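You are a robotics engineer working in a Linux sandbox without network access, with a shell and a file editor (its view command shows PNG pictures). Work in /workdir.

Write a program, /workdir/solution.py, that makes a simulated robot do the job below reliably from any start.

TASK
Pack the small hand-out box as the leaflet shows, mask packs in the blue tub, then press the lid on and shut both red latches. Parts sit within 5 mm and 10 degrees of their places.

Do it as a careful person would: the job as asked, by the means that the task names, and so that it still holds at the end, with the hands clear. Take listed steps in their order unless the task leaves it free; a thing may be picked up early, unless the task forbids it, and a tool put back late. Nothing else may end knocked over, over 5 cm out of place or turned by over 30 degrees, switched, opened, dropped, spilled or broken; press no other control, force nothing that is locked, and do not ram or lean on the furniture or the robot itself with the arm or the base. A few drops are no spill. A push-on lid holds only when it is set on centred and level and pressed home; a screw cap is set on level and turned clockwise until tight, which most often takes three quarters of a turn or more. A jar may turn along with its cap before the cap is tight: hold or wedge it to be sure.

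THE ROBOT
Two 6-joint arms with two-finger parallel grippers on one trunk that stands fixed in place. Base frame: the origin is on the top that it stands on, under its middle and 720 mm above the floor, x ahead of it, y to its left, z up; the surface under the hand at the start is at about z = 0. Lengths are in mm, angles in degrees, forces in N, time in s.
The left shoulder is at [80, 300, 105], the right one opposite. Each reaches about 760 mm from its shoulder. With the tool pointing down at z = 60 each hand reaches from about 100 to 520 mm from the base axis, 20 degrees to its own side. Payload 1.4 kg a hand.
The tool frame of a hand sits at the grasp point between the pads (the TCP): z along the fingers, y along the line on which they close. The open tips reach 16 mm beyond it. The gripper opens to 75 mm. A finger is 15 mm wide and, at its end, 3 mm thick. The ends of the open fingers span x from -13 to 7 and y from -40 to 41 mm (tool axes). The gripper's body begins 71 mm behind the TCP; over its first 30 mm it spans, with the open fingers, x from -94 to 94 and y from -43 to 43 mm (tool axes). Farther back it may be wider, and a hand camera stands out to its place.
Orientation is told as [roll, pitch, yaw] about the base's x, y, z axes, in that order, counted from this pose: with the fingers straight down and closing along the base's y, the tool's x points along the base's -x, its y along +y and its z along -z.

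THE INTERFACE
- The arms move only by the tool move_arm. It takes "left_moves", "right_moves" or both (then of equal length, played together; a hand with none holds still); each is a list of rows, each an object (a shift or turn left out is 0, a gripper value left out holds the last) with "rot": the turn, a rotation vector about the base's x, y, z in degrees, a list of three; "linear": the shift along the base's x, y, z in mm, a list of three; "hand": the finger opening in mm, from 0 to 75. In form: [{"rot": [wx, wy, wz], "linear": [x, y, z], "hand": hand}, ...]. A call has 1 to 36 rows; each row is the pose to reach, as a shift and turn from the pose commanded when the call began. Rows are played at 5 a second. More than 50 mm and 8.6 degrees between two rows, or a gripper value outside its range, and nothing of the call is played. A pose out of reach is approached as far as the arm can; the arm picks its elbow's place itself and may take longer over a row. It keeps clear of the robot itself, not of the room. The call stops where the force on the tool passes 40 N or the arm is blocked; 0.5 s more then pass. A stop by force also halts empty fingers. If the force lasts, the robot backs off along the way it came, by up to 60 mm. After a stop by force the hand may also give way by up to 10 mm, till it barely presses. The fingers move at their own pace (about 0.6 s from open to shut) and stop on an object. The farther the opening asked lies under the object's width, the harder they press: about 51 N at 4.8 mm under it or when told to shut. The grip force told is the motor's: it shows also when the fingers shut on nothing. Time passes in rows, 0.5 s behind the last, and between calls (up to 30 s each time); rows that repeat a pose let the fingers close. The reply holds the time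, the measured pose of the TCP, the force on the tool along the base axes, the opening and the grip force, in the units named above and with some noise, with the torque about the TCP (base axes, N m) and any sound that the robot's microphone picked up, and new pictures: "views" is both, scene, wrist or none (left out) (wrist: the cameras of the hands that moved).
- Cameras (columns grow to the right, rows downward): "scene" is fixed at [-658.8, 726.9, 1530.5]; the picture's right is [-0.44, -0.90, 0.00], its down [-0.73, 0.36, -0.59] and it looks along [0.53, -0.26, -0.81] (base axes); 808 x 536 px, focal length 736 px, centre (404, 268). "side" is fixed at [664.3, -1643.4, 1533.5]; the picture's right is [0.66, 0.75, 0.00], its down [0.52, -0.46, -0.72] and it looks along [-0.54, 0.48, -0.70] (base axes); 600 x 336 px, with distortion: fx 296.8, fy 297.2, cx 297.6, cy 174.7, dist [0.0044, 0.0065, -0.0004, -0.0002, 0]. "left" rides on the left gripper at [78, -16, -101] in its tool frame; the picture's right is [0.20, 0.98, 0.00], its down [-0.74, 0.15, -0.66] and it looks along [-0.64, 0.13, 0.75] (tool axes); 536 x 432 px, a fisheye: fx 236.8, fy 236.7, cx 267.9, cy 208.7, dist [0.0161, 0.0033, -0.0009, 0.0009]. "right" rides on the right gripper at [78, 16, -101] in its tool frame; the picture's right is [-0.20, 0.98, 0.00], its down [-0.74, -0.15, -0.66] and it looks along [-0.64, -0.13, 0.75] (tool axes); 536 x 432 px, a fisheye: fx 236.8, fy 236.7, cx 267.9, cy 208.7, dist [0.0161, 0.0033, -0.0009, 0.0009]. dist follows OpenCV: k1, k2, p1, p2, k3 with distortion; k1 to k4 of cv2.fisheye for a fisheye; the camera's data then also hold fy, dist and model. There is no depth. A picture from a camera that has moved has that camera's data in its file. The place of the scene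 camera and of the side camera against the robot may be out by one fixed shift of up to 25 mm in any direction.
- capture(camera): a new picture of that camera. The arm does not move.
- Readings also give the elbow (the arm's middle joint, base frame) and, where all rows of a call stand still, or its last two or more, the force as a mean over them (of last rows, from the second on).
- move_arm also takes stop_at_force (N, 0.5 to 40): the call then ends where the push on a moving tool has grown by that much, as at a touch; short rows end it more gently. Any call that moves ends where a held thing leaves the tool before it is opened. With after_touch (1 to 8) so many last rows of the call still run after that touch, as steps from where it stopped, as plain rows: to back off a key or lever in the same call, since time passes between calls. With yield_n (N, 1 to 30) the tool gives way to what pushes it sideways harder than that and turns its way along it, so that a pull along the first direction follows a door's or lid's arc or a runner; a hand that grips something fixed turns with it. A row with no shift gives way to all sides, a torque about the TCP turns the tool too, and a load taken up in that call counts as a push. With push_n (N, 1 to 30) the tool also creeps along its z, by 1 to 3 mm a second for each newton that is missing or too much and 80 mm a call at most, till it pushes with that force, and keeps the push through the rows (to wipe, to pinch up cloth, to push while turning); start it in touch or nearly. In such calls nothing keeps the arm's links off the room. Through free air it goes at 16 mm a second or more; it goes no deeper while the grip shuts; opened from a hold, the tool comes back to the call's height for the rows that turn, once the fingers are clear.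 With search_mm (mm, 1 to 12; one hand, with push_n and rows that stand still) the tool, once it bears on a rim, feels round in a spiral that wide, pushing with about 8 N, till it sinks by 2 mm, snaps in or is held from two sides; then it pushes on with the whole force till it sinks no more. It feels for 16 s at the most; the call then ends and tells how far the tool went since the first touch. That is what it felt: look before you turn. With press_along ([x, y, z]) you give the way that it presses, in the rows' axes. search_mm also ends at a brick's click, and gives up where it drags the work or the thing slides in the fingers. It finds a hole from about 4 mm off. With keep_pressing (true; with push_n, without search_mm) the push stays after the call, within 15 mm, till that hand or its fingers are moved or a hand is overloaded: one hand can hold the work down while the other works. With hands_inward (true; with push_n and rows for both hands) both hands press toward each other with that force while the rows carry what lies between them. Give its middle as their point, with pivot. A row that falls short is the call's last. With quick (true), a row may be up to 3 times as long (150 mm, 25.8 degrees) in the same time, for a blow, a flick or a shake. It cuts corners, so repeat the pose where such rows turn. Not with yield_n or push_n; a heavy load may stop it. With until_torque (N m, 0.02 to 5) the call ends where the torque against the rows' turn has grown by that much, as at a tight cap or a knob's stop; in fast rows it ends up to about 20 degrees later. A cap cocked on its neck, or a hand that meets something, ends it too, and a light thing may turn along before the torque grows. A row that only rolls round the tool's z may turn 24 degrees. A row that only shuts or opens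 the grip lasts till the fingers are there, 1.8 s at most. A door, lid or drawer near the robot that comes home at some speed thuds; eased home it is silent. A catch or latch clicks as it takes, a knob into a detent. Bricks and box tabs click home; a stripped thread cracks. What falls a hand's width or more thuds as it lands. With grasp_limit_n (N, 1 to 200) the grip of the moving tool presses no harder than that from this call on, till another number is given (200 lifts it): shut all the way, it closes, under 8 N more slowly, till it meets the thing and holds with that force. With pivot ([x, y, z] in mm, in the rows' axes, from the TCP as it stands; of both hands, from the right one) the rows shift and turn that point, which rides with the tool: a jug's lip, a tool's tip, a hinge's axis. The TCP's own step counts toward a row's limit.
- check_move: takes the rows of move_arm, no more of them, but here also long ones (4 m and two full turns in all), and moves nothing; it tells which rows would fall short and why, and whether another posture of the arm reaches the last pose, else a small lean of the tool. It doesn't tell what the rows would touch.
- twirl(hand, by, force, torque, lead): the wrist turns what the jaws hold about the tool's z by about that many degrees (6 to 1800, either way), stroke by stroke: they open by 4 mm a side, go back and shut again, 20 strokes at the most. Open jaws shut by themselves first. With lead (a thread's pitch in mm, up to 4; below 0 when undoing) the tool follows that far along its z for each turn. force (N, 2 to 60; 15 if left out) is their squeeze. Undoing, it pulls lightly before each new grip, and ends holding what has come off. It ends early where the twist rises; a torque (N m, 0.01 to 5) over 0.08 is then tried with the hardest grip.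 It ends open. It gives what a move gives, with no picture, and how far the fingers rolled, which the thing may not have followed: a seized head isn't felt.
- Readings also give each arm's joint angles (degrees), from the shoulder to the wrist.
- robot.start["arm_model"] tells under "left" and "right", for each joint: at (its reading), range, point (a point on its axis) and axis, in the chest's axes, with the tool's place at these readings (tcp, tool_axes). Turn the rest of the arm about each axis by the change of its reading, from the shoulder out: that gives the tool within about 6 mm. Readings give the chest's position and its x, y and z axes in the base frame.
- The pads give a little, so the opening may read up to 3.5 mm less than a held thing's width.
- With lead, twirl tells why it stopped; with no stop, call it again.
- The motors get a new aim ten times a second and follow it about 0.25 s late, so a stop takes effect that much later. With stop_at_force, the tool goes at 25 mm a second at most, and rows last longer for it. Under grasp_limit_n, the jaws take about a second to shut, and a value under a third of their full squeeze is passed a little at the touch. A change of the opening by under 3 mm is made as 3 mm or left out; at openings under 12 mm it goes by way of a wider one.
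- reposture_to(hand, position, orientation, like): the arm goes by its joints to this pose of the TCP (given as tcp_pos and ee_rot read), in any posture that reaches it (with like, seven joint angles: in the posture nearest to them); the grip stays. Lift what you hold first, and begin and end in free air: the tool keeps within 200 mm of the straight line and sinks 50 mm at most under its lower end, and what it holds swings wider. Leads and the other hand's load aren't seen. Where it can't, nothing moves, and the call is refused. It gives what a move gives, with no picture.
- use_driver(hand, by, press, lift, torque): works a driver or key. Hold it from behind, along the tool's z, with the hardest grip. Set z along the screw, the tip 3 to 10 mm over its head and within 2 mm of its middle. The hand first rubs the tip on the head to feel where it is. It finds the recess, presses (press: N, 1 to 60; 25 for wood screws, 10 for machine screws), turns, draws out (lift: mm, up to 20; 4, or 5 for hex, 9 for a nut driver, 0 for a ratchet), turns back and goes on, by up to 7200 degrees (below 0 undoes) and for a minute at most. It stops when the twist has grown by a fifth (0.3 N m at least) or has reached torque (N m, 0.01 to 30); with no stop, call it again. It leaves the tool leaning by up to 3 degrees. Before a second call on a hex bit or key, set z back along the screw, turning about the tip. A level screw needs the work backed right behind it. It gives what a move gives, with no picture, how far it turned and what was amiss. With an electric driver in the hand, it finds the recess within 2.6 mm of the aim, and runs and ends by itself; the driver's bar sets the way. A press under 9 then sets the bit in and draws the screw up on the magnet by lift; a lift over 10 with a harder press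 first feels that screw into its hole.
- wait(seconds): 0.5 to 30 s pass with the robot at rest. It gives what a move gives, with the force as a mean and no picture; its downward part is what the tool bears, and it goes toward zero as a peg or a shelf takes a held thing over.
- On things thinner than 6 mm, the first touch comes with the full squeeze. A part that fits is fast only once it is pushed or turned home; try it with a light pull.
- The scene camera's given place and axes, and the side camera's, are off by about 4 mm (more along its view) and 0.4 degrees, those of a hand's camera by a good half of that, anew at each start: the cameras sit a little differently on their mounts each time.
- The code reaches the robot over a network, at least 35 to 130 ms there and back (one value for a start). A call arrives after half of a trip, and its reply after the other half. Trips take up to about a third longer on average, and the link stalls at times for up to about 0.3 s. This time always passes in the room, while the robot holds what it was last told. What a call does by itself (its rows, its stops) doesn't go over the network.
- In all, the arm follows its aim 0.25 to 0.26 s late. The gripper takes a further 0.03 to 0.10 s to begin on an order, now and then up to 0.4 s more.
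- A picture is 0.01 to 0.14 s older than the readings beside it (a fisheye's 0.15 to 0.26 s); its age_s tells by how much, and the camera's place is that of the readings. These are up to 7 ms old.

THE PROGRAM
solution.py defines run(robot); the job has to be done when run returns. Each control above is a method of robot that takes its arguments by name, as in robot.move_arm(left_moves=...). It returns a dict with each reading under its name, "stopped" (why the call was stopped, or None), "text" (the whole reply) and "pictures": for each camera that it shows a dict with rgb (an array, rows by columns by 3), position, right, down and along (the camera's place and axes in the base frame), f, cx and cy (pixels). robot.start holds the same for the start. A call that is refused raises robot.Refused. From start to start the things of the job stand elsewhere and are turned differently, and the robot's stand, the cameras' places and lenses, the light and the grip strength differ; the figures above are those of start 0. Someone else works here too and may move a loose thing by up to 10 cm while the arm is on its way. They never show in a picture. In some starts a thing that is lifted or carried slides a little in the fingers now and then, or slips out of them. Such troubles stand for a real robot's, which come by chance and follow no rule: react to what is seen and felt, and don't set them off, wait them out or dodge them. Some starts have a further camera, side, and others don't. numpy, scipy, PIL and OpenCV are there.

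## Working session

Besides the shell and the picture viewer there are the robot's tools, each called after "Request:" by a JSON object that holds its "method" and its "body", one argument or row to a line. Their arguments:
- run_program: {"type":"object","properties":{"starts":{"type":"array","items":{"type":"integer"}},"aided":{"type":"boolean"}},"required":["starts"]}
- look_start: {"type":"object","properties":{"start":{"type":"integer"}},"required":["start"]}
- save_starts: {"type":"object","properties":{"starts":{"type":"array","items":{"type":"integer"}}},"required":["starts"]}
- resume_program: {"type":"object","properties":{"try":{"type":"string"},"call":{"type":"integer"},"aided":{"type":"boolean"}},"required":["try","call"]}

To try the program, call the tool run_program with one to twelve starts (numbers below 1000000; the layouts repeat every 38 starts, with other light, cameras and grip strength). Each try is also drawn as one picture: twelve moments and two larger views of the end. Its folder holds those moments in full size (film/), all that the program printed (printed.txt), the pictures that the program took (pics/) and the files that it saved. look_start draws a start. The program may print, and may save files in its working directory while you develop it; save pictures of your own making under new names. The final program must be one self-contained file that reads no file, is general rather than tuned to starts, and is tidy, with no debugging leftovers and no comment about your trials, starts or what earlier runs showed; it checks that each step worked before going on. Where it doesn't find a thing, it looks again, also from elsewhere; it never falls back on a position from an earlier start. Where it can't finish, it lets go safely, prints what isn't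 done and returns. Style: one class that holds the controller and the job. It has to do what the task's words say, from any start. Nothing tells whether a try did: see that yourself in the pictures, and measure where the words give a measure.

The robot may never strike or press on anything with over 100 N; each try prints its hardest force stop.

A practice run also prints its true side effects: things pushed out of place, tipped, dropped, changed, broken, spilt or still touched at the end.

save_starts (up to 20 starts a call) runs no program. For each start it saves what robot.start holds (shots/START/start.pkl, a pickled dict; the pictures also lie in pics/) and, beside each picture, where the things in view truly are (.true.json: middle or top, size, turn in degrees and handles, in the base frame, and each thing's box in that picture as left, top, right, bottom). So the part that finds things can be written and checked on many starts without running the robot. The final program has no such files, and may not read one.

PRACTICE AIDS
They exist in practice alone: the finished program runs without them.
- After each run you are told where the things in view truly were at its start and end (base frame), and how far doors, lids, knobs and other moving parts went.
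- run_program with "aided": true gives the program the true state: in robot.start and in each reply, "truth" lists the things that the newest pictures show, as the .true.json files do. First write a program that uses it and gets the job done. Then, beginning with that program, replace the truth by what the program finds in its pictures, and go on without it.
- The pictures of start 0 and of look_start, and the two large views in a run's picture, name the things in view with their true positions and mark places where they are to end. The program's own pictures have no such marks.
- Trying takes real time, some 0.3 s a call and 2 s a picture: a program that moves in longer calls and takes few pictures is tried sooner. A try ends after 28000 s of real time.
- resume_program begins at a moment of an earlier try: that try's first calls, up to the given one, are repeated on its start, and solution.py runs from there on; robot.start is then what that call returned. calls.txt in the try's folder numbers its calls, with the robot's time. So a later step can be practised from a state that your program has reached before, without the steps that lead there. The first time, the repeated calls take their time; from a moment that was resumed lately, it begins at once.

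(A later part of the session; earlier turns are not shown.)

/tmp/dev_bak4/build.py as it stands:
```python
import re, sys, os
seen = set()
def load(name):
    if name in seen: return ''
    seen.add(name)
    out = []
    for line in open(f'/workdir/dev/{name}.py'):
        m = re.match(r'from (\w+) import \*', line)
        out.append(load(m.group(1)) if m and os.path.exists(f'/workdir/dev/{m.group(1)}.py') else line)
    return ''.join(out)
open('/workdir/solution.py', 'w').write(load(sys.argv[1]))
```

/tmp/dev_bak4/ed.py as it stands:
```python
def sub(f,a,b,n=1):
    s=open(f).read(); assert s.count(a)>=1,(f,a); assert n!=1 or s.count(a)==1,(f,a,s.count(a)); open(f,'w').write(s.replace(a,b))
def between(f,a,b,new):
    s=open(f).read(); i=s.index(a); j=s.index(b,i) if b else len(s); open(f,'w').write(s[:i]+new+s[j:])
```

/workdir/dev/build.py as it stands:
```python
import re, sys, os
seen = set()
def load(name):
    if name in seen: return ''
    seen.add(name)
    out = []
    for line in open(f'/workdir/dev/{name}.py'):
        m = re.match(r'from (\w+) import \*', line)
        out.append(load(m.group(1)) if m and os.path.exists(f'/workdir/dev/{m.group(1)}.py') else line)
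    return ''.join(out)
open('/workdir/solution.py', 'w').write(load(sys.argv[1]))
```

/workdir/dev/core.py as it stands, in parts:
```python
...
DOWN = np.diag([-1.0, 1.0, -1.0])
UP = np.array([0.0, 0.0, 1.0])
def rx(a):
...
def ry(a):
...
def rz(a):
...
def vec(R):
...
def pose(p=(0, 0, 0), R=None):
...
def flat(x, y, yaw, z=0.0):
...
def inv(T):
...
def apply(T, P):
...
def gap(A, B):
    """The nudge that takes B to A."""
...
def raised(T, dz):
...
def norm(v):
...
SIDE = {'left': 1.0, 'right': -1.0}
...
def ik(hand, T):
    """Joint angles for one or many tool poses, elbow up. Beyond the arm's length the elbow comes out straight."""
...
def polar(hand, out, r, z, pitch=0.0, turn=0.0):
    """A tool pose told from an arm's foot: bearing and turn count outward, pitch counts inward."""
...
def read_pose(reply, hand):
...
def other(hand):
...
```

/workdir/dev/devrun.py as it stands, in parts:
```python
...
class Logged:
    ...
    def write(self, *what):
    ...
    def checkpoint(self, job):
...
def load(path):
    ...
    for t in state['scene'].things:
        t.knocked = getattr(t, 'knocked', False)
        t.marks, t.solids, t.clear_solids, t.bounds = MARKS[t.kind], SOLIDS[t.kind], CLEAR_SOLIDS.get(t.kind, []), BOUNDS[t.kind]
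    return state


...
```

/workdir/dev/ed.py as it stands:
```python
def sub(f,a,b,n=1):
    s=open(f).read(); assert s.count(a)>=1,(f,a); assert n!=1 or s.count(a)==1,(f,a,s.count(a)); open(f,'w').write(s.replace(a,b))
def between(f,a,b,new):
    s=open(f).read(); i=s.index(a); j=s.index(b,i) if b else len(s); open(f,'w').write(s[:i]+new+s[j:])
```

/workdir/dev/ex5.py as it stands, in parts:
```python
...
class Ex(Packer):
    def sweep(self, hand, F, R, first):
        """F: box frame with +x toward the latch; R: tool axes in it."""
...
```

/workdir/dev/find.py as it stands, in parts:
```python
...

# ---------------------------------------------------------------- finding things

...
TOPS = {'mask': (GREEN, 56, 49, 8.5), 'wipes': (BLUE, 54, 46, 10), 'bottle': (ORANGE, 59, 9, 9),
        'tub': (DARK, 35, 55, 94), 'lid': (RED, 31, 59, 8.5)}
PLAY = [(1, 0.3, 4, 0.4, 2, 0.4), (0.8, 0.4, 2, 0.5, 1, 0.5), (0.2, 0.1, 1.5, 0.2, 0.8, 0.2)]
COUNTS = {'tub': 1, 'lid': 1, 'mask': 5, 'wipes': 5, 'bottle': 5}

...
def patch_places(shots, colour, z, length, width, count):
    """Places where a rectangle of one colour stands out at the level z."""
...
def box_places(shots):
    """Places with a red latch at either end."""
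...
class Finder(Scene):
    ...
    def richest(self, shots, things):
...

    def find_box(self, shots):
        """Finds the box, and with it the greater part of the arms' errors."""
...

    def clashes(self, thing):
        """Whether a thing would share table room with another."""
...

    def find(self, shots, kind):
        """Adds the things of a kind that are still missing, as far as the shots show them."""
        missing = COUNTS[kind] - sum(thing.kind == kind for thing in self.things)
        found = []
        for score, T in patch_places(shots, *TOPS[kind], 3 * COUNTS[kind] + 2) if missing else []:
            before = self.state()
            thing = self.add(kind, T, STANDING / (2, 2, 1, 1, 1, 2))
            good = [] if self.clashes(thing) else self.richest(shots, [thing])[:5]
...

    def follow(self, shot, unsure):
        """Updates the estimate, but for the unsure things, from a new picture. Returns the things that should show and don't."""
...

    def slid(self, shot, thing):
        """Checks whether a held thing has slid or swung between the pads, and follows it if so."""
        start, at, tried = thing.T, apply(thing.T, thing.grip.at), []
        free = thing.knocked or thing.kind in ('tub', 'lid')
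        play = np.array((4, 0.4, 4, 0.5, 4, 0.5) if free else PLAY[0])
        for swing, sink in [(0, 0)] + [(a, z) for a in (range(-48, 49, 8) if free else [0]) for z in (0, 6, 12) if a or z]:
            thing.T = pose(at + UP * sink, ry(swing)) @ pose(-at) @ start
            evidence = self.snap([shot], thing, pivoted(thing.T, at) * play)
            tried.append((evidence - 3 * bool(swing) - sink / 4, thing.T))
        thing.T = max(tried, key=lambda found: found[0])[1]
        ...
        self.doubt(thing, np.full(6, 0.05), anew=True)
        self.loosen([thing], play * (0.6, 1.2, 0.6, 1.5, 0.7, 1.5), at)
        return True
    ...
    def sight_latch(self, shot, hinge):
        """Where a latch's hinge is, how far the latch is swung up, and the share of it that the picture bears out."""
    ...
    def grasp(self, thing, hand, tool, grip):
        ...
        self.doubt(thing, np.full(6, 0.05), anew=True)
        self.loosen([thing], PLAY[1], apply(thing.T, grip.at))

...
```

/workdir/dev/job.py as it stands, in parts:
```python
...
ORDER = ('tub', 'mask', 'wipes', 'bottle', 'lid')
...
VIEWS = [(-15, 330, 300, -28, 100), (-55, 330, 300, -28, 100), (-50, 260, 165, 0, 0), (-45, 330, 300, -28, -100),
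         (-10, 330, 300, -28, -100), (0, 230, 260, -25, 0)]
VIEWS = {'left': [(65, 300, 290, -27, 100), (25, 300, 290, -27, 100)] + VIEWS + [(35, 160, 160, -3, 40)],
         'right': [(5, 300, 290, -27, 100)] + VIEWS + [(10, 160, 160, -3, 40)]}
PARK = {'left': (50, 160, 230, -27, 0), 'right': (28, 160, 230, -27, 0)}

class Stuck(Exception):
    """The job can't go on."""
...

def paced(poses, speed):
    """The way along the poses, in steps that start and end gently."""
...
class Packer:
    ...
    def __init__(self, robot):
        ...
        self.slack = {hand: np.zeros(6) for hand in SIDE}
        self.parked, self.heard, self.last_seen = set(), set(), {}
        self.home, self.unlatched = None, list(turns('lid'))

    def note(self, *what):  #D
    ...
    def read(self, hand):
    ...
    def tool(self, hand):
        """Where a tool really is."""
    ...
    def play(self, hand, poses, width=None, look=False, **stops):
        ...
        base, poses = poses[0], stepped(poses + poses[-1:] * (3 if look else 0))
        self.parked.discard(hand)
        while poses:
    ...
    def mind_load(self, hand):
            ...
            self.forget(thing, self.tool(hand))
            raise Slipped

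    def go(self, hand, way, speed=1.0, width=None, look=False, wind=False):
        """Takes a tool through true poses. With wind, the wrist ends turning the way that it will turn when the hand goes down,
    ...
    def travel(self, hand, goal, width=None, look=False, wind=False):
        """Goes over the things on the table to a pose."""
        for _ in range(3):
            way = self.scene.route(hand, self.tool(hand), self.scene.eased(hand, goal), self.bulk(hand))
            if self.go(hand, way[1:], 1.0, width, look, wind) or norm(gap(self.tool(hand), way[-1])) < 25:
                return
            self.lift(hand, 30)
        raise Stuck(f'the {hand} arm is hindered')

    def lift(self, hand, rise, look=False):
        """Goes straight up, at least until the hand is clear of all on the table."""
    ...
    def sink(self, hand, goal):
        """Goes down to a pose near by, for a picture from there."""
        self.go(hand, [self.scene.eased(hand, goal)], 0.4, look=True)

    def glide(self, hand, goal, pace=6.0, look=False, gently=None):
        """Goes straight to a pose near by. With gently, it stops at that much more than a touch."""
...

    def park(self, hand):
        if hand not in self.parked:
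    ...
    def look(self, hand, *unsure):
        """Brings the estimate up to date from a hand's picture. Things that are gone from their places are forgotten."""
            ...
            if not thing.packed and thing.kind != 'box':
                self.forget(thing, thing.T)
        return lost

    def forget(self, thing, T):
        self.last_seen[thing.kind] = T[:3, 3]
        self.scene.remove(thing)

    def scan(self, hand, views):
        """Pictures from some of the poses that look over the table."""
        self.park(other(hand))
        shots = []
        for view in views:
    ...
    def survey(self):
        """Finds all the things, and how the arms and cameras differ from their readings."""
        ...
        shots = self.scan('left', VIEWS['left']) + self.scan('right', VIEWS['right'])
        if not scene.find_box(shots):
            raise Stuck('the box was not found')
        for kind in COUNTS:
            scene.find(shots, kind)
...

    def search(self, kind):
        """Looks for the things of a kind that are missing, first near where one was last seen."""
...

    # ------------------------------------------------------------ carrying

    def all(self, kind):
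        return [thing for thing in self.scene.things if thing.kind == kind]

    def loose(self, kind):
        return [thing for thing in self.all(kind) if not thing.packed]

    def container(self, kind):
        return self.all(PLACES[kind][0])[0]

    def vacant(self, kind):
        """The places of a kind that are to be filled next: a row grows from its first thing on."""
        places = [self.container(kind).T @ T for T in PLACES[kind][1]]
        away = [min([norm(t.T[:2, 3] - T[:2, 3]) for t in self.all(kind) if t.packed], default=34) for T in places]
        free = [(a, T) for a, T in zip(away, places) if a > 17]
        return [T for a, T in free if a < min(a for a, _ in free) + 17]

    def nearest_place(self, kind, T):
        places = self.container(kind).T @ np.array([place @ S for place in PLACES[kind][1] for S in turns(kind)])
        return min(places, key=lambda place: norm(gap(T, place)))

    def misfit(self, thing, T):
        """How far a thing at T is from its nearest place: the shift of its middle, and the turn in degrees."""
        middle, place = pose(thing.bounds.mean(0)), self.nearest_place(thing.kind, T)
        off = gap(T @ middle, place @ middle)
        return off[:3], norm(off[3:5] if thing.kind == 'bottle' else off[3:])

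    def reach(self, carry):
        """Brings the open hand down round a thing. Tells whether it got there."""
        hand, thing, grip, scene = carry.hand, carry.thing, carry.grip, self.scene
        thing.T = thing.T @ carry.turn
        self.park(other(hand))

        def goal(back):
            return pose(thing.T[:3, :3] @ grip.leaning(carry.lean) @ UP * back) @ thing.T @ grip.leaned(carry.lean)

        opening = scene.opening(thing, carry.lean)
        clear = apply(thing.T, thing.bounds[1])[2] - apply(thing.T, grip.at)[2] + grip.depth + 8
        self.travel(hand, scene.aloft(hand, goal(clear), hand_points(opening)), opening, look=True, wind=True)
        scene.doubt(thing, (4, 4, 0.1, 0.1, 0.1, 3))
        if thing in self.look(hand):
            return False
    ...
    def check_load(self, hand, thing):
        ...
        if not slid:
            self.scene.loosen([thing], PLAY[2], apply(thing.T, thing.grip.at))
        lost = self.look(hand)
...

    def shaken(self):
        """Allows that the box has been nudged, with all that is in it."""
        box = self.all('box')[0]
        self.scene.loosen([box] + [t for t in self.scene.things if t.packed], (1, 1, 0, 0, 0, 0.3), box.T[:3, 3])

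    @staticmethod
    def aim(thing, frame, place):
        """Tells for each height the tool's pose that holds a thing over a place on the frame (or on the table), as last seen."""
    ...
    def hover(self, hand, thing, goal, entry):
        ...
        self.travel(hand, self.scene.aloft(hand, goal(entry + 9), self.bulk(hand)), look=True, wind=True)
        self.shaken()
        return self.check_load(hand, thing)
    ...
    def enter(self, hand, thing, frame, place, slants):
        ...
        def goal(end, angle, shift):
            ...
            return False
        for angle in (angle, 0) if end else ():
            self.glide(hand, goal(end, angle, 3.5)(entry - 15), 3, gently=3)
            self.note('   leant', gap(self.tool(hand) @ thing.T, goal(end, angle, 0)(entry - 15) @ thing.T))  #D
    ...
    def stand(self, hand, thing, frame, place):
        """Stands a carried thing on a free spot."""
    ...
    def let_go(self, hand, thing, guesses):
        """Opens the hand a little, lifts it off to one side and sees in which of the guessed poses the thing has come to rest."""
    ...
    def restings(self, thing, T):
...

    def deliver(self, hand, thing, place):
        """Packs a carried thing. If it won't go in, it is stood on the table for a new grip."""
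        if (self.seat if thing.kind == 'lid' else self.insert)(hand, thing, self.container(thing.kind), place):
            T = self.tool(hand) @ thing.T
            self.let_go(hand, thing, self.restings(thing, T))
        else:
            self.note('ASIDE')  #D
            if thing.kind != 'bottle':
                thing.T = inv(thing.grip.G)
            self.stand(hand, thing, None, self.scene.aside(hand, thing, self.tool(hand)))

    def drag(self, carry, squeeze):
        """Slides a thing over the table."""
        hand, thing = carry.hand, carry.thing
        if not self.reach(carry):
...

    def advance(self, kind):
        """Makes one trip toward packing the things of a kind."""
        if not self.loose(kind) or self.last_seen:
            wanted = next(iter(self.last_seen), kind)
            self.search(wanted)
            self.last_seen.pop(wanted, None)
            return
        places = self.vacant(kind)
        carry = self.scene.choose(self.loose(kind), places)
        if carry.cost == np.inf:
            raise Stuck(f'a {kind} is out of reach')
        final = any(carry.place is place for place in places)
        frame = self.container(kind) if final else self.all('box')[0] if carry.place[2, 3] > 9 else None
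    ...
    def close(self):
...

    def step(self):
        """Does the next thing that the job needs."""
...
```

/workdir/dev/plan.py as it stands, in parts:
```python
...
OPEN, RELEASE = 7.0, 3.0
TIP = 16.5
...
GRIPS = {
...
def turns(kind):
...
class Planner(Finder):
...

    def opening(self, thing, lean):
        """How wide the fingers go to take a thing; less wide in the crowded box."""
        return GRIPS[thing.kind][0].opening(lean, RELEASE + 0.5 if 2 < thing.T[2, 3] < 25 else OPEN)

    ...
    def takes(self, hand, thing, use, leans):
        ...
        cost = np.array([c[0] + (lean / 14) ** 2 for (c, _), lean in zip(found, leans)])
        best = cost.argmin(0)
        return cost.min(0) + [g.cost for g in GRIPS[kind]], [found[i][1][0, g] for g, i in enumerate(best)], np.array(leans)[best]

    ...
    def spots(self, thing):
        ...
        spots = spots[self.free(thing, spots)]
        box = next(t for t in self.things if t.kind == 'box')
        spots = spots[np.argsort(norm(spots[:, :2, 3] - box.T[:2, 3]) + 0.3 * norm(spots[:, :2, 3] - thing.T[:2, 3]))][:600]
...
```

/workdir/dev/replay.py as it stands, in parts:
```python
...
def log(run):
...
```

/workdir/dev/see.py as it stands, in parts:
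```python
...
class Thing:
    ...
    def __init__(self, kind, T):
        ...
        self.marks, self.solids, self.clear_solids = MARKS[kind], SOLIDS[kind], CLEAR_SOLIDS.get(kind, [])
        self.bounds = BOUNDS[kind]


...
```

```bash
cd /workdir/dev; python3 - <<'E'
from ed import *
# in-hand play
between('find.py',"PLAY = [","COUNTS = {","")
sub('find.py',"""        free = thing.knocked or thing.kind in ('tub', 'lid')
        play = np.array((4, 0.4, 4, 0.5, 4, 0.5) if free else PLAY[0])
        for swing, sink in [(0, 0)] + [(a, z) for a in (range(-48, 49, 8) if free else [0]) for z in (0, 6, 12) if a or z]:
            thing.T = pose(at + UP * sink, ry(swing)) @ pose(-at) @ start
            evidence = self.snap([shot], thing, pivoted(thing.T, at) * play)
""","""        swings = range(-48, 49, 8) if thing.swings() else [0]
        for swing, sink in [(0, 0)] + [(a, z) for a in swings for z in (0, 6, 12) if a or z]:
            thing.T = pose(at + UP * sink, ry(swing)) @ pose(-at) @ start
            evidence = self.snap([shot], thing, pivoted(thing.T, at) * 3 * thing.play())
""")
sub('find.py',"self.loosen([thing], play * (0.6, 1.2, 0.6, 1.5, 0.7, 1.5), at)","self.loosen([thing], 2 * thing.play(), at)")
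sub('find.py',"PLAY[1], apply","(0.6, 0.4, 1.5, 0.5, 1, 0.5), apply")
sub('job.py',"PLAY[2], apply","thing.play(), apply")
sub('see.py',"""        self.bounds = BOUNDS[kind]
""","""        self.bounds, self.tries = BOUNDS[kind], dict.fromkeys(SIDE, 0)

    def swings(self):
        \"\"\"Whether it may turn between the pads. Small things only slide down, unless they have met something.\"\"\"
        return self.knocked or self.kind in ('tub', 'lid')

    def play(self):
        \"\"\"How much it is likely to move between the pads from one look to the next.\"\"\"
        return np.array((1.2, 0.2, 1.4, 0.3, 1.4, 0.3) if self.swings() else (0.25, 0.1, 1.4, 0.15, 0.5, 0.15))
""")
sub('devrun.py',"t.knocked = getattr(t, 'knocked', False)","t.tries = getattr(t, 'tries', dict.fromkeys(SIDE, 0))")
sub('devrun.py',"    return state\n","    state.setdefault('astray', False)\n    if isinstance(state['parked'], set): state['parked'] = dict.fromkeys(state['parked'], False)\n    return state\n")

# finding the box again
between('find.py',"    def find_box(self","    def clashes(","""    def all(self, kind):
        return [thing for thing in self.things if thing.kind == kind]

    def kit(self):
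        \"\"\"The box and all that is packed in it.\"\"\"
        return self.all('box') + [thing for thing in self.things if thing.packed]

    def shaken(self, by=1.0):
        \"\"\"Allows that the box has been nudged, with all that is in it.\"\"\"
        self.loosen(self.kit(), np.multiply(by, (1, 1, 0, 0, 0, 0.3)), self.kit()[0].T[:3, 3])

    def find_box(self, shots):
        \"\"\"Finds the box, and with it the greater part of the arms' errors. Tells whether it did.\"\"\"
        before, tried, box = self.state(), [(0.4, None)], self.all('box')[0]
        for _, T in box_places(shots):
            for turn in (0, 180):
                move = T @ flat(0, 0, turn) @ inv(box.T)
                for thing in self.kit():
                    thing.T = move @ thing.T
                self.shaken(15)
                loose, good = self.cov.copy(), self.richest(shots, [box])[:8]
                for shot in good:
                    shot.slack = np.zeros(6)
                    self.seek(shot, [box])
                    if shot is good[0]:
                        self.seek(shot, [box])
                    self.fit([shot], [box], (5, 4, 3), keep=self.support([shot], box)[0] > 0.4)
                self.cov = loose
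                self.fit(good, [box], (4, 3), keep=False)
                tried.append((self.support(good, box)[0], self.state()) if good else tried[0])
                self.restore(before)
            if max(score for score, _ in tried) > 0.6:
                break
        state = max(tried, key=lambda found: found[0])[1]
        self.restore(state or before)
        for shot in shots:
            shot.slack = np.zeros(6)
            self.aim(shot)
        return state is not None

""")
between('find.py',"    def follow(self","    def slid(","""    def match(self, shot, things):
        \"\"\"Fits the estimate to one picture. Returns for each thing that should show the share of it that does, and how large it is.\"\"\"
        shot.slack = np.zeros(6)
        self.seek(shot, things)
        self.fit([shot], things)
        e = self.measure(shot, things, 3)
        return {self.things[k]: (e['good'][e['owner'] == k].mean(), np.sum(e['scale'][e['owner'] == k])) for k in np.unique(e['owner'])}

    def follow(self, shot, unsure):
        \"\"\"Updates the estimate, but for the unsure things, from a new picture. Returns the things that should show and don't.\"\"\"
        self.doubt(shot.hand, ARM_DRIFT)
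        box, before, things = self.kit()[0], self.state(), [thing for thing in self.things if thing not in unsure]
        shares = self.match(shot, things)
        share, size = shares.get(box, (1, 0))
        if share < 0.55 and size > 60:
            self.restore(before)
            self.shaken(14)
            shaken = self.state()
            if self.match(shot, things).get(box, (0, 0))[0] > share + 0.15:
                before = shaken
            self.restore(before)
            shares = self.match(shot, things)
        lost = [thing for thing, (share, size) in shares.items() if share < 0.3 and size > (60 if thing is box else 14) and not thing.holder]
        shot.shares = shares  #D
        if lost:
            self.restore(before)
            self.match(shot, [thing for thing in things if thing not in lost])
        return lost

""")
sub('find.py',"""    def find(self, shots, kind):
        \"\"\"Adds the things of a kind that are still missing, as far as the shots show them.\"\"\"
        missing = COUNTS[kind] - sum(thing.kind == kind for thing in self.things)
        found = []
        for score, T in patch_places(shots, *TOPS[kind], 3 * COUNTS[kind] + 2) if missing else []:
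            before = self.state()
            thing = self.add(kind, T, STANDING / (2, 2, 1, 1, 1, 2))""","""    def find(self, shots, kind, level=0.0):
        \"\"\"Adds the things of a kind that are still missing, as far as the shots show them standing at a level.\"\"\"
        missing, found = COUNTS[kind] - len(self.all(kind)), []
        colour, z, length, width = TOPS[kind]
        for score, T in patch_places(shots, colour, z + level, length, width, 3 * COUNTS[kind] + 2) if missing else []:
            before = self.state()
            thing = self.add(kind, raised(T, level), STANDING / (2, 2, 1, 1, 1, 2))""")

# planner: variety after failed tries
sub('plan.py',"""        best = cost.argmin(0)
        return cost.min(0) + [g.cost for g in GRIPS[kind]], [""","""        best, tries = cost.argmin(0), thing.tries[hand]
        wary = tries * (1.5 + 2 * np.random.default_rng(tries).random(len(best)))
        return cost.min(0) + wary + [g.cost for g in GRIPS[kind]], [""")
sub('plan.py',"box = next(t for t in self.things if t.kind == 'box')","box = self.all('box')[0]")

j='job.py'
between(j,"PARK = {","def paced","""# Where an idle hand waits: drawn in, or reaching out when the other hand works near the arms' feet.
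PARK = {'left': [(50, 160, 230, -27, 0), (40, 330, 230, -27, 0)], 'right': [(28, 160, 230, -27, 0), (22, 330, 230, -27, 0)]}
# So many steps in a row may bring the job no nearer to its end.
PATIENCE = 12


class Setback(Exception):
    \"\"\"A step can't be taken to its end. The next one starts from what is known then.\"\"\"


""")
sub(j,"self.parked, self.heard, self.last_seen = set(), set(), {}\n        self.home, self.unlatched = None, list(turns('lid'))",
 "self.parked, self.heard, self.last_seen = {}, set(), {}\n        self.home, self.astray, self.unlatched = None, False, list(turns('lid'))")
sub(j,"self.parked.discard(hand)","self.parked.pop(hand, None)")
sub(j,"raise Slipped","raise Setback(f'a {thing.kind} slipped out of the fingers')")
sub(j,"""        for _ in range(3):
            way = self.scene.route(""","""        for _ in range(3):
            way = self.scene.route(""")
sub(j,"""                return
            self.lift(hand, 30)
        raise Stuck(f'the {hand} arm is hindered')""","""                return
            if 'other arm' in self.reply['text'] and other(hand) in self.parked:
                self.park(other(hand), not self.parked[other(hand)])
            else:
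                self.lift(hand, 30)
        raise Setback(f'the {hand} arm is hindered')""")
sub(j,"self.go(hand, [self.scene.eased(hand, goal)], 0.4, look=True)","self.glide(hand, self.scene.eased(hand, goal), 10, look=True, gently=8)")
between(j,"    def park(self","    # ---------","""    def park(self, hand, reaching=False):
        if self.parked.get(hand) != reaching:
            self.travel(hand, polar(hand, *PARK[hand][reaching]))
            self.parked[hand] = reaching

""")
sub(j,"""                self.forget(thing, thing.T)
        return lost
""","""                self.forget(thing, thing.T)
        if self.scene.kit()[0] in lost:
            self.astray = True
            raise Setback('the box is not where it was')
        return lost
""")
sub(j,"""        if not scene.find_box(shots):
            raise Stuck('the box was not found')
""","""        box = scene.add('box', np.eye(4), (1, 1, 0.3, 0.1, 0.1, 1))
        if not scene.find_box(shots):
            scene.remove(box)
            raise Setback('the box was not found')
""")
between(j,"    def search(self","    # ------------------------------------------------------------ carrying","""    def sweep(self, spot):
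        \"\"\"Takes picture after picture of the table, beginning round a spot. Yields the latest few.\"\"\"
        def distance(choice):
            T = polar(choice[0], *choice[1])
            ray = T[:3, :3] @ (-0.35, 0, 1)
            return norm((T[:3, 3] - ray * T[2, 3] / ray[2] - spot)[:2]) + 100 * (choice[0] in self.parked)

        shots = []
        for hand, view in sorted([(hand, view) for hand in SIDE for view in VIEWS[hand]], key=distance):
            shots += self.scan(hand, [view])
            if not self.astray:
                self.look(hand)
            if len(shots) > 1:
                yield shots[-4:]

    def search(self, kind):
        \"\"\"Looks for a thing of a kind that is missing, first near where one was last seen.\"\"\"
        known = len(self.all(kind))
        for shots in self.sweep(self.last_seen.pop(kind, 0)):
            self.scene.find(shots, kind)
            if len(self.all(kind)) > known:
                return
        raise Setback(f'a {kind} was not found')

    def find_kit(self):
        \"\"\"Looks for the box, open or closed, after it has been moved.\"\"\"
        scene, was = self.scene, self.scene.kit()[0]
        for shots in self.sweep(was.T[:3, 3]):
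            if scene.find_box(shots) if was.kind == 'box' else scene.find_closed(shots):
                self.astray, self.home = False, scene.kit()[0].T
                return
        raise Setback('the box was not found')

""")
sub('find.py',"    def match(self, shot, things):","""    def find_closed(self, shots):
        \"\"\"Finds the closed box by its lid. Tells whether it did.\"\"\"
        before, lid = self.state(), self.all('lid')[0]
        self.remove(lid)
        self.find(shots, 'lid', SEAT)
        found = [thing.T @ flat(0, 0, a) for thing in self.all('lid') for a in (0, 180)]
        self.restore(before)
        if found:
            lid.T = min(found, key=lambda T: norm(gap(T, lid.T)))
            self.doubt(lid, STANDING / 2, anew=True)
        return bool(found)

    def match(self, shot, things):""")
sub(j,"""        return [thing for thing in self.scene.things if thing.kind == kind]
""","""        return self.scene.all(kind)
""")
between(j,"    def shaken(self):","    @staticmethod","")
s=open(j).read().replace("self.shaken()","self.scene.shaken()"); open(j,'w').write(s)
sub(j,"""        for angle in (angle, 0) if end else ():
            self.glide(hand, goal(end, angle, 3.5)(entry - 15), 3, gently=3)""","""        for angle, shift in ((angle, 4), (0, 6)) if end else ():
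            self.glide(hand, goal(end, angle, shift)(entry - 15), 3, gently=3)""")
between(j,"    def deliver(self","    def drag(","""    def deliver(self, hand, thing, place):
        \"\"\"Packs a carried thing.\"\"\"
        if not (self.seat if thing.kind == 'lid' else self.insert)(hand, thing, self.container(thing.kind), place):
            raise Setback(f'a {thing.kind} would not go in')
        self.let_go(hand, thing, self.restings(thing, self.tool(hand) @ thing.T))

    def set_aside(self, thing):
        \"\"\"Stands a carried thing on the table near by.\"\"\"
        if thing.knocked and thing.kind != 'bottle':
            thing.T = inv(thing.grip.G)
        self.park(other(thing.holder))
        self.stand(thing.holder, thing, None, self.scene.aside(thing.holder, thing, self.tool(thing.holder)))

""")
between(j,"    def advance(self","        final = any(","""    def advance(self, kind):
        \"\"\"Makes one trip toward packing the things of a kind. One that sits askew in the box is seen to first.\"\"\"
        places, loose = self.vacant(kind), self.loose(kind)
        askew = [thing for thing in loose if self.scene.in_box(thing)]
        carry = self.scene.choose(askew or loose, places)
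        if carry.cost == np.inf:
            self.search_anew = None
            raise Setback(f'a {kind} is out of reach')
        carry.thing.tries[carry.hand] += 1
""")
sub(j,"            self.search_anew = None\n","            for thing in askew or loose:\n                self.forget(thing, thing.T)\n")
sub('plan.py',"    def opening(self, thing, lean):","""    def in_box(self, thing):
        box = self.kit()[0]
        return np.all(np.abs(apply(inv(box.T) @ thing.T, thing.bounds.mean(0)))[:2] < box.bounds[1, :2])

    def opening(self, thing, lean):""")
sub('plan.py',"RELEASE + 0.5 if 2 < thing.T[2, 3] < 25 else OPEN","RELEASE + 0.5 if self.in_box(thing) and thing.T[2, 3] < 25 else OPEN")
sub(j,"        self.park(other(hand))\n        self.heard.clear()","        self.park(other(hand), bool(hinge[0, 3] < 200))\n        self.heard.clear()")
between(j,"    def step(self):",None,'''    def load(self):
        return next((thing for thing in self.scene.things if thing.holder), None)

    def missing(self):
        """What is still to be done, in its order."""
        closed = any(lid.packed for lid in self.all('lid'))
        parts = [kind for kind in ORDER for _ in range(COUNTS[kind] - sum(thing.packed for thing in self.all(kind)))]
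        return parts * (not closed) + ['latch'] * len(self.unlatched)

    def step(self):
        """Does the next thing that the job needs."""
        kind = self.missing()[0]
        if not self.scene.things:
            self.survey()
        elif self.astray:
            self.find_kit()
        elif self.load():
            self.set_aside(self.load())
        elif kind == 'latch':
            self.close()
        elif self.last_seen or not self.loose(kind):
            self.search(next(iter(self.last_seen), kind))
        else:
            self.advance(kind)

    def attempt(self, action, *args):
        try:
            action(*args)
        except (Setback, self.robot.Refused) as why:
            self.note('SETBACK', why)  #D
            print('Setback:', why)

    def run(self):
        least, idle = len(self.missing()), 0
        while self.missing() and idle < PATIENCE:
            self.robot.checkpoint(self)  #D
            self.attempt(self.step)
            least, idle = min(least, len(self.missing())), 0 if len(self.missing()) < least else idle + 1
        self.robot.checkpoint(self)  #D
        if self.load():
            self.attempt(self.set_aside, self.load())
        for hand in SIDE:
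            self.attempt(self.park, hand)
        print('Not done: ' + ', '.join(self.missing()) if self.missing() else 'The box is packed and shut.')
''')
E
grep -n "Stuck\|Slipped" job.py; echo '{"minutes": 45, "resume": ["023_start9", 171]}' > conf.json; python3 build.py devrun; cat > t33.py <<'E'
from replay import *
LOUD.append(1)
job=job_at('023_start9',171); job.reply=filled(log('023_start9')[171][2])
t=[t for t in job.loose('wipes') if job.scene.in_box(t)]
c=job.scene.choose(t,job.vacant('wipes')); print(c.cost,c.hand,c.grip.at,c.lean,c.place[:3,3],job.missing())
E
python3 t33.py
```

```text
2.8146346474448887 right [ 0.  0. 47.] 0 [208.3 -64.2   4.4] ['wipes', 'wipes', 'bottle', 'bottle', 'bottle', 'bottle', 'bottle', 'lid', 'latch', 'latch']
```

```bash
cd /workdir/dev; python3 - <<'E'
from ed import *
sub('job.py',"            for thing in askew or loose:\n                self.forget(thing, thing.T)\n","            next(self.sweep((askew or loose)[0].T[:3, 3]))\n")
E
echo '{"minutes": 45, "resume": ["023_start22", 269]}' > conf.json; python3 build.py devrun
```

```text
(no output)
```

Request:
{"method": "resume_program", "body": {
  "try": "023_start22",
  "call": 269
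}}

```text
start 22: the program ran to its end; ended at 915 s after 50 calls; force stops 0; side effects: none; picture: runs/024_start22/film.png
truly, at the start (base frame, mm): hand-out box middle [247.0, -26.0, 38.0], turned 4.0 degrees; mask tub middle [618.0, 46.0, 22.0], turned -68.0 degrees; face mask pack middle [285.0, 261.0, 28.0], turned -25.0 degrees; pocket wipes pack middle [261.0, -225.0, 28.0], turned -81.0 degrees; pocket gel bottle middle [536.0, -152.0, 33.0], turned 143.0 degrees; face mask pack middle [290.0, 164.0, 28.0], turned 7.0 degrees; pocket wipes pack middle [414.0, -171.0, 28.0], turned 0.0 degrees; pocket gel bottle middle [499.0, -253.0, 33.0], turned 112.0 degrees; face mask pack middle [261.0, 341.0, 28.0], turned -11.0 degrees; pocket wipes pack middle [259.0, -520.0, 28.0], turned 177.0 degrees; pocket gel bottle middle [462.0, -94.0, 33.0], turned 29.0 degrees; face mask pack middle [349.0, 402.0, 28.0], turned 10.0 degrees; pocket wipes pack middle [428.0, -324.0, 28.0], turned 173.0 degrees; pocket gel bottle middle [381.0, -556.0, 33.0], turned 125.0 degrees; face mask pack middle [285.0, 522.0, 28.0], turned 131.0 degrees; pocket wipes pack middle [299.0, -394.0, 28.0], turned -16.0 degrees
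truly, at the end (base frame, mm): hand-out box middle [254.0, -31.0, 38.0], turned 16.0 degrees; mask tub middle [179.0, -54.0, 26.0], turned -164.0 degrees; face mask pack middle [171.0, -20.0, 36.0], turned 16.0 degrees; pocket wipes pack middle [266.0, 43.0, 32.0], turned -164.0 degrees; pocket gel bottle middle [334.0, 63.0, 37.0], turned 164.0 degrees; face mask pack middle [190.0, -86.0, 36.0], turned 16.0 degrees; pocket wipes pack middle [276.0, 10.0, 32.0], turned 16.0 degrees; pocket gel bottle middle [352.0, -3.0, 37.0], turned 118.0 degrees; face mask pack middle [160.0, 11.0, 36.0], turned 16.0 degrees; pocket wipes pack middle [305.0, -88.0, 32.0], turned -164.0 degrees; pocket gel bottle middle [344.0, 30.0, 37.0], turned 22.0 degrees; face mask pack middle [180.0, -54.0, 36.0], turned 16.0 degrees; pocket wipes pack middle [285.0, -23.0, 32.0], turned -164.0 degrees; pocket gel bottle middle [374.0, -68.0, 37.0], turned -174.0 degrees; face mask pack middle [199.0, -119.0, 36.0], turned 16.0 degrees; pocket wipes pack middle [295.0, -55.0, 32.0], turned 16.0 degrees
Not done: latch
```

```bash
cd /workdir/dev; grep -v "stops so far" /workdir/runs/024_start22/notes.txt | cut -c1-170 | head -60
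```

```text
269 786 ==== latch left [112.4 -73.5]
272 798 look [-0.  0.  0. -0. -0.  0.] li0.81/138 
272 798 latch -12.5 [-1.5  0.   0. ] 0.7
278 811    swung [ 4.   2.4 -0.8] [-3.2 -2.1 -3.3]
280 816 look [ 0. -0.  0.  0. -0.  0.] li0.90/261 
280 816 latch 82.5 [ 4.5 -1.  -0.8] 0.9
281 820    line [ 1.   0.1 -1.8  0.2 -0.5 -0.1]
282 822 stop stopped in row 7 (left hand): the force on the tool changed by as much as was asked;  [ 1.2 -0.5 10.  -0.1 -0.2  0.1] [0.4, 5.6, -1.7]
282 822    touch [-0.8  0.9  5.1]
283 823    press 7 0 [-0.9  7.1  3.2] [-2.3 -0.1 -1.9  0.2  0.9  0. ]
284 825    press 11 0.9 [-2.6  3.3  9.3] [-1.2  0.4 -2.5  0.2  0.8  0. ]
285 826    press 15 1.4 [-4.8  1.1 14.3] [ 1.3  1.7 -3.4  0.4 -0.   0. ]
286 TEXT ['heard: click']
286 828    press 19 1.5 [-6.5 -0.4 18.3] [ 2.7  2.4 -4.1  0.7 -0.2  0.2]
288 831 look [ 0.  0. -0. -0. -0.  0.] li0.90/223 
288 831 latch 92.0 [ 2.  2. -1.] 0.8
288 831 ==== latch left [424.9  18.2]
291 843 look [ 0. -0. -0. -0. -0.  0.] li0.85/368 
291 843 latch 77.5 [-23.    0.   -0.5] 0.4
291 843 ==== latch left [419.7  14.9]
292 846 look [-0. -0. -0.  0. -0. -0.] li0.92/259 
292 846 latch -11.5 [ 0.  0. -1.] 0.5
292 846 ==== latch left [420.3  14.3]
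293 849 look [ 0. -0.  0. -0. -0.  0.] li0.91/261 
293 849 latch -8.5 [ 0.5 -1.  -0.8] 0.6
293 849 ==== latch left [420.3  15.1]
294 852 look [0. 0. 0. 0. 0. 0.] li0.91/259 
294 852 latch -10.0 [ 1.  0. -1.] 0.6
300 866    swung [ 1.3 -1.5  1. ] [ 9.5 -0.3  1.1]
302 871 look [ 0. -0.  0.  0.  0.  0.] li0.81/236 
302 871 latch 69.0 [ 5.   1.  -0.8] 0.8
303 874    line [-1.2 -1.6  0.3  0.   0.4  0.2]
304 876    line [ 0.2  0.1 -0.6  0.4 -0.2 -0. ]
305 878    touch [ 1.4  1.5 -6. ]
306 880    press 7 0 [-4.9  2.4  0.2] [-0.4  4.2 -5.5  1.8 -0.3 -0.2]
307 881    press 11 1.7 [-7.4  3.8 -0.7] [  1.6   8.9 -11.1   3.2  -0.7  -0.8]
308 883    press 15 3.7 [-10.5   4.8  -2.2] [  4.1  13.9 -19.2   5.   -1.6  -1.1]
310 886 look [-0. -0. -0.  0.  0. -0.] li0.76/187 
310 886 latch 24.0 [ 5.5  1.  -1.5] 0.9
310 886 ==== latch left [412.3  13.2]
311 890 look [ 0.  -0.   0.1 -0.  -0.   0. ] li0.91/271 
311 890 latch 31.5 [-44.   0.   0.] 0.4
311 890 ==== latch left [407.7  10.2]
312 893 look [-0. -0.  0.  0. -0.  0.] li0.92/281 
312 893 latch 31.0 [-44.   0.   0.] 0.4
312 893 ==== latch left [407.6  10.4]
313 896 look [-0. -0.  0.  0. -0. -0.] li0.92/266 
313 896 latch 30.0 [-43.5   0.    0. ] 0.4
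313 896 ==== latch left [407.9  11.1]
314 899 look [-0.  0. -0. -0. -0.  0.] li0.90/267 
314 899 latch 88.5 [-19.5   0.   -2. ] 0.5
314 899 ==== latch left [407.6  10.4]
315 902 look [ 0.  0. -0.  0.  0. -0.] li0.91/263 
315 902 latch 88.0 [-19.5   0.   -1.2] 0.5
315 902 ==== latch left [408.5  11. ]
316 905 look [-0.  0.  0.  0.  0. -0.] li0.91/262 
316 905 latch 88.0 [-19.   -1.   -0.8] 0.5
316 905 ==== latch left [408.4  10.8]
317 908 look [-0.  0. -0.  0. -0.  0.] li0.91/268 
317 908 latch 31.0 [-44.   0.   0.] 0.4
```

```bash
cd /workdir/dev; cat > t34.py <<'E'
from replay import *
run=sys.argv[1]; ims=[]; ns=list(map(int,sys.argv[2].split(',')))
for n in ns:
    sc,(s,)=snap(run,n); lid=sc.all('lid')[0]
    sc.doubt(lid,(3,3,.3,.1,.1,.8)); sc.follow(s,[])
    exp=min([lid.T@t@HINGE for t in turns('lid')],key=lambda T:norm((T[:3,3]-s.tool[:3,3])))
    h,a,share=sc.sight_latch(s,exp); print(n,a,share,(inv(exp)@h)[:3,3],apply(inv(exp),s.T[:3,3]))
    k=3
    im=cv2.resize(s.rgb,None,fx=k,fy=k,interpolation=cv2.INTER_CUBIC); im=(255*(im/255.)**0.6).astype(np.uint8)
    for part in LATCH:
        cv2.polylines(im,[cv2.convexHull(((s.project(apply(h@pose(R=ry(-a)),corners(part)))+.5)*k).astype(np.int32))],True,(0,255,0))
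    c=s.project(exp[:3,3]).astype(int); x0=max(c[0]-80,0); y0=min(max(c[1]-65,0),304-130)
    hue=cv2.resize((s.hues[RED]*s.clear*255).astype(np.uint8),None,fx=k,fy=k)
    ims+=[im[y0*k:(y0+130)*k,x0*k:(x0+130+30)*k][:, :480], np.dstack([hue]*3)[y0*k:(y0+130)*k,x0*k:(x0+160)*k][:,:480]]
ims=[cv2.resize(i,(400,325)) for i in ims]
sheet(ims,cols=4,labels=np.repeat(ns,2))
E
python3 t34.py 024_start22 291,292,302,310,311,314
```

```text
291 77.0 0.43515365448504983 [-24.    0.   -1.2] [ 91.1  -1.5 179.9]
292 -8.0 0.5217323335432316 [ 0.5 -0.  -1. ] [ 50.9  10.9 178.8]
302 68.0 0.8486583872089206 [ 5.5  0.  -1.5] [-66.9  11.8 177.1]
310 24.5 0.9257028856464461 [ 4.   0.  -0.7] [-64.5  19.  195.8]
311 88.0 0.45460304054054057 [-20.  -0.  -1.] [ 53.4  12.2 184.1]
314 88.5 0.4575540929350719 [-19.5  -0.   -0.8] [ 50.9   8.8 180. ]
```

View /workdir/v/a.png

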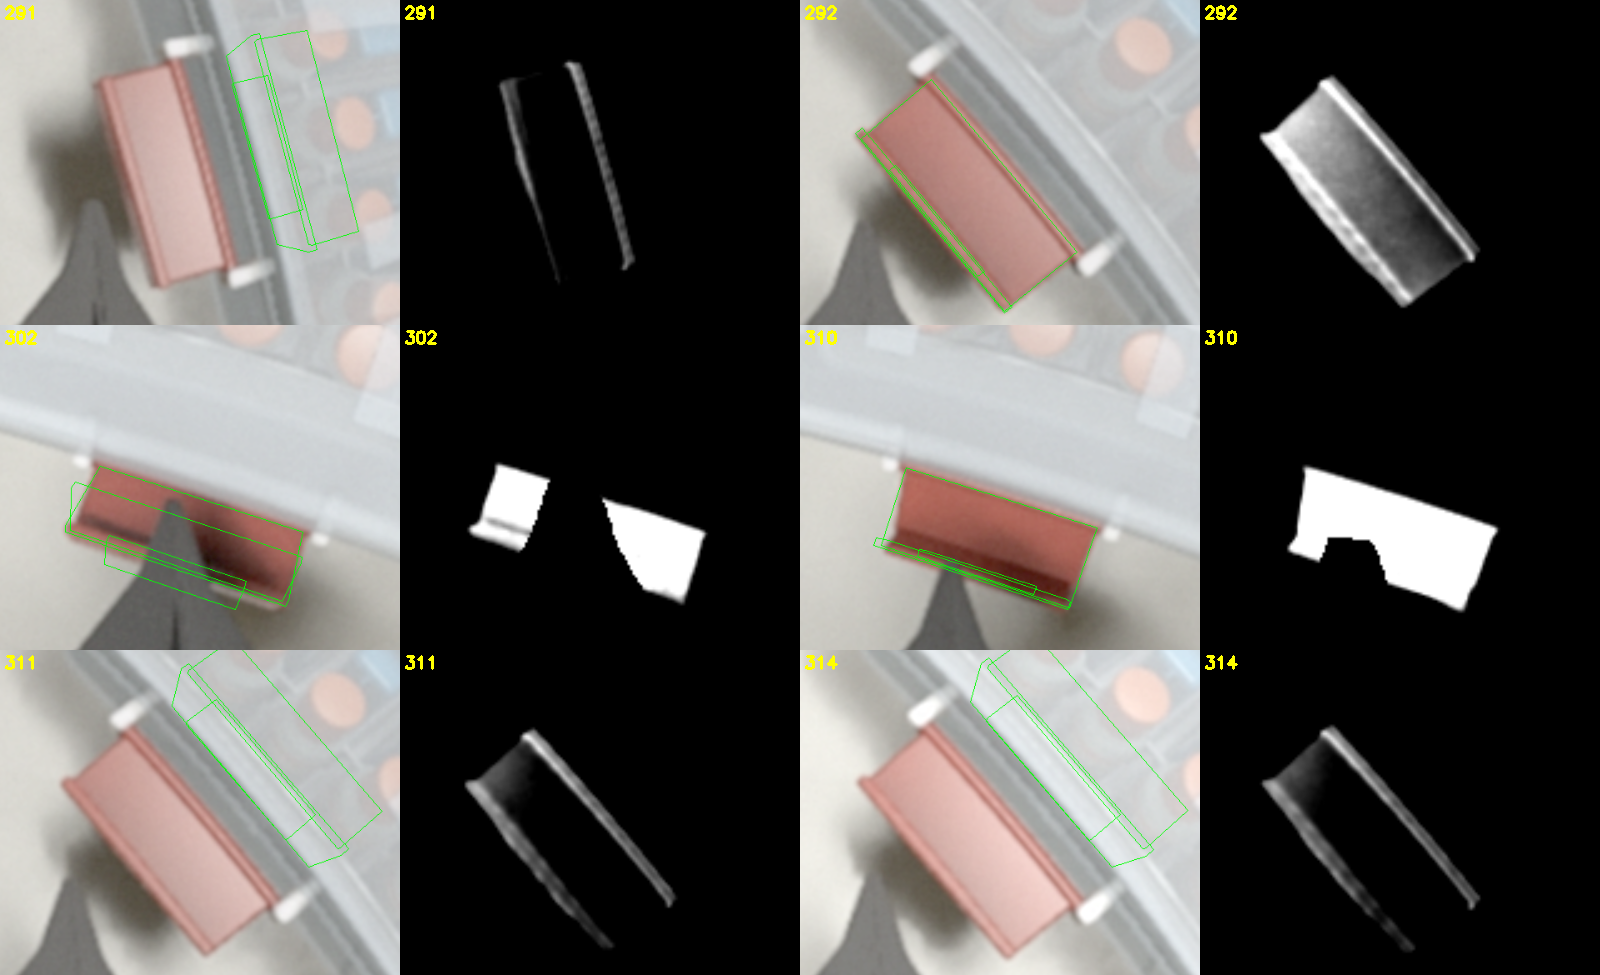

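```bash
cd /workdir/dev; cat > t35.py <<'E'
from replay import *
run='024_start22'
sc,(s,)=snap(run,294); lid=sc.all('lid')[0]
def name(R):
    for t in range(-16,41):
        for l in range(-45,46,15):
            for sp in range(-180,181,30):
                if norm(vec(R.T@ry(t)@rx(l)@rz(sp)@DOWN))<0.1: return t,l,sp
for t in turns('lid'):
    h=lid.T@t@HINGE; c,hand,R,P=sc.latching(h); print(h[:2,3],c,hand,name(R),name(P))
L=log(run)
for n in range(294,303):
    r=L[n][2]; T=inv(h if False else min([lid.T@t@HINGE for t in turns('lid')],key=lambda T:-T[0,3]))@sc.true_pose('left',ik('left',read_pose(r,'left')))
    print(n,apply(T,(0,0,TIP)),r['left_ft_force'],r['stopped'],np.round(r['left_joint angles']))
for n in (291,311,302):
    sc,(s,)=snap(run,n); lid=sc.all('lid')[0]; sc.doubt(lid,(3,3,.3,.1,.1,.8)); sc.follow(s,[])
    exp=min([lid.T@t@HINGE for t in turns('lid')],key=lambda T:norm((T[:3,3]-s.tool[:3,3])))
    R,G,B=cv2.split(s.tones); Y=(R+G+B)/3
    P=np.array([(14,y,0) for y in (-25,0,25)]+[(-60+dx,y,-16) for y in (-34,0,34) for dx in (0,)]+[(50,0,-50)])
    uv=s.project(apply(exp,P)); print(n,'u',(sample((R-G)/Y,uv)*100).round(),'v',(sample((G-B)/Y,uv)*100).round())
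E
python3 t35.py; cat t18.py; cat t22.py
```

```text
[107.3 -76.1] 2.9538183744261537 right (19, -15, -90) (8, 0, -90)
[420.3  15.1] 4.387794564278662 left (26, -30, 30) (8, -15, 0)
294 [47.2 -2.6 37.5] [-8.1, 0.9, -0.6] None [16. 54.  0. 45. 83. 49. 66.]
295 [51.2 -4.2 11.1] [2.2, -0.9, 1.0] None [16. 58.  0. 45. 81. 50. 66.]
296 [51.7 -4.5 -2.4] [0.9, 0.3, 1.7] None [16. 58.  0. 48. 78. 50. 66.]
297 [ 38.3  -2.4 -36.5] [7.9, -1.9, -0.8] None [17. 55.  0. 60. 68. 50. 67.]
298 [ 31.1  -2.9 -34.3] [7.7, -1.3, -1.0] None [18. 53.  0. 64. 66. 49. 68.]
299 [28.6 -3.4 15.4] [9.8, -0.1, 1.6] None [18. 47.  0. 62. 70. 49. 69.]
300 [18.2 -1.9 16.5] [9.5, -0.3, 1.1] None [18. 46.  0. 64. 71. 49. 69.]
301 [23.1  1.5 18.8] [-6.6, 1.2, -1.2] None [18. 49.  0. 58. 76. 49. 68.]
302 [-15.1  -0.8  48.5] [2.9, -1.6, 0.9] None [29. 44.  0. 49. 82. 71. 45.]
291 u [29. 23. 23.  2.  2.  2.  0.] v [ 0. -0. -0. -5. -6. -5.  0.]
311 u [42. 30. 27.  4.  4.  4.  2.] v [ 2.  1.  0. -4. -4. -4. -2.]
302 u [84. 41. 89. 10. 11. 10. -0.] v [ 5.  4.  7. -1.  0. -0. -1.]
from tv import *
from plan import *
import pickle,time
sc=Planner(pickle.load(open('/workdir/shots/0/start.pkl','rb')))
for s in range(38):
    B=[T for k,T in truth_of(s) if k=='box'][0]; sc.things=[]; sc.cov=sc.cov[:2*NA,:2*NA]
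    lid=sc.add('lid',B@flat(0,0,0,SEAT)); out=[]; t=time.time()
    for turn in turns('lid'):
        H=lid.T@turn@HINGE; c,h,R,P=sc.latching(H)
        d=lambda R:'%3.0f/%3.0f%s'%(np.degrees(np.arctan2(-R[0,2],-R[2,2])),np.degrees(np.arcsin(R[1,2])),'f' if R[0,0]<-.7 else 'b' if R[0,0]>.7 else 's')
        out.append('(%4d,%4d) %5.1f %s %s %s'%(*H[:2,3],c,h[0],d(R),d(P)))
    m=sc.make_room(lid,raised(lid.T,-SEAT))
    print(s,' | '.join(out), m and (round(m.cost,1),m.hand,gap(m.place,lid.T)[:2].round()), '%.1f'%(time.time()-t))
from replay import *
from t12 import draw
import itertools
ims=[]
for run,ns in (('019_start11',(283,290,302,304,311,312,319,320,327,337)),):
  for n in ns:
    sc,(sh,)=snap(run,n); lid=[t for t in sc.things if t.kind=='lid'][0]
    tr=[t for t in log(run)[n][2].get('truth',[]) if 'box' in t['name']][0]
    Bt=flat(*tr['centre'][:2],heading(lid.T)+wrap(tr['yaw']-heading(lid.T),180),SEAT)
    sc.doubt(lid,(4,4,.3,.1,.1,1)); sc.follow(sh)
    near=lambda T:min([T@t@HINGE for t in turns('lid')],key=lambda H:norm(H[:3,3]-sh.T[:3,3]))
    H,Ht=near(lid.T),near(Bt)
    t=time.time(); G_,a,s=sc.sight_latch(sh,H)
    print(n,'prior',(inv(Ht)@H)[:3,3],'found',(inv(Ht)@G_)[:3,3],a,round(s,2),round(time.time()-t,2))
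    k=3; im=cv2.resize(sh.rgb,None,fx=k,fy=k,interpolation=cv2.INTER_CUBIC)
    draw(im,sh,G_@pose(R=ry(-a)),[corners(b) for b in LATCH],k,(0,255,0))
    c=(sh.project(G_[:3,3][None])[0]*k).astype(int); y=max(c[1]-170,0)
    ims.append(im[y:y+340,c[0]-190:c[0]+190])
sheet(ims,cols=4)
```

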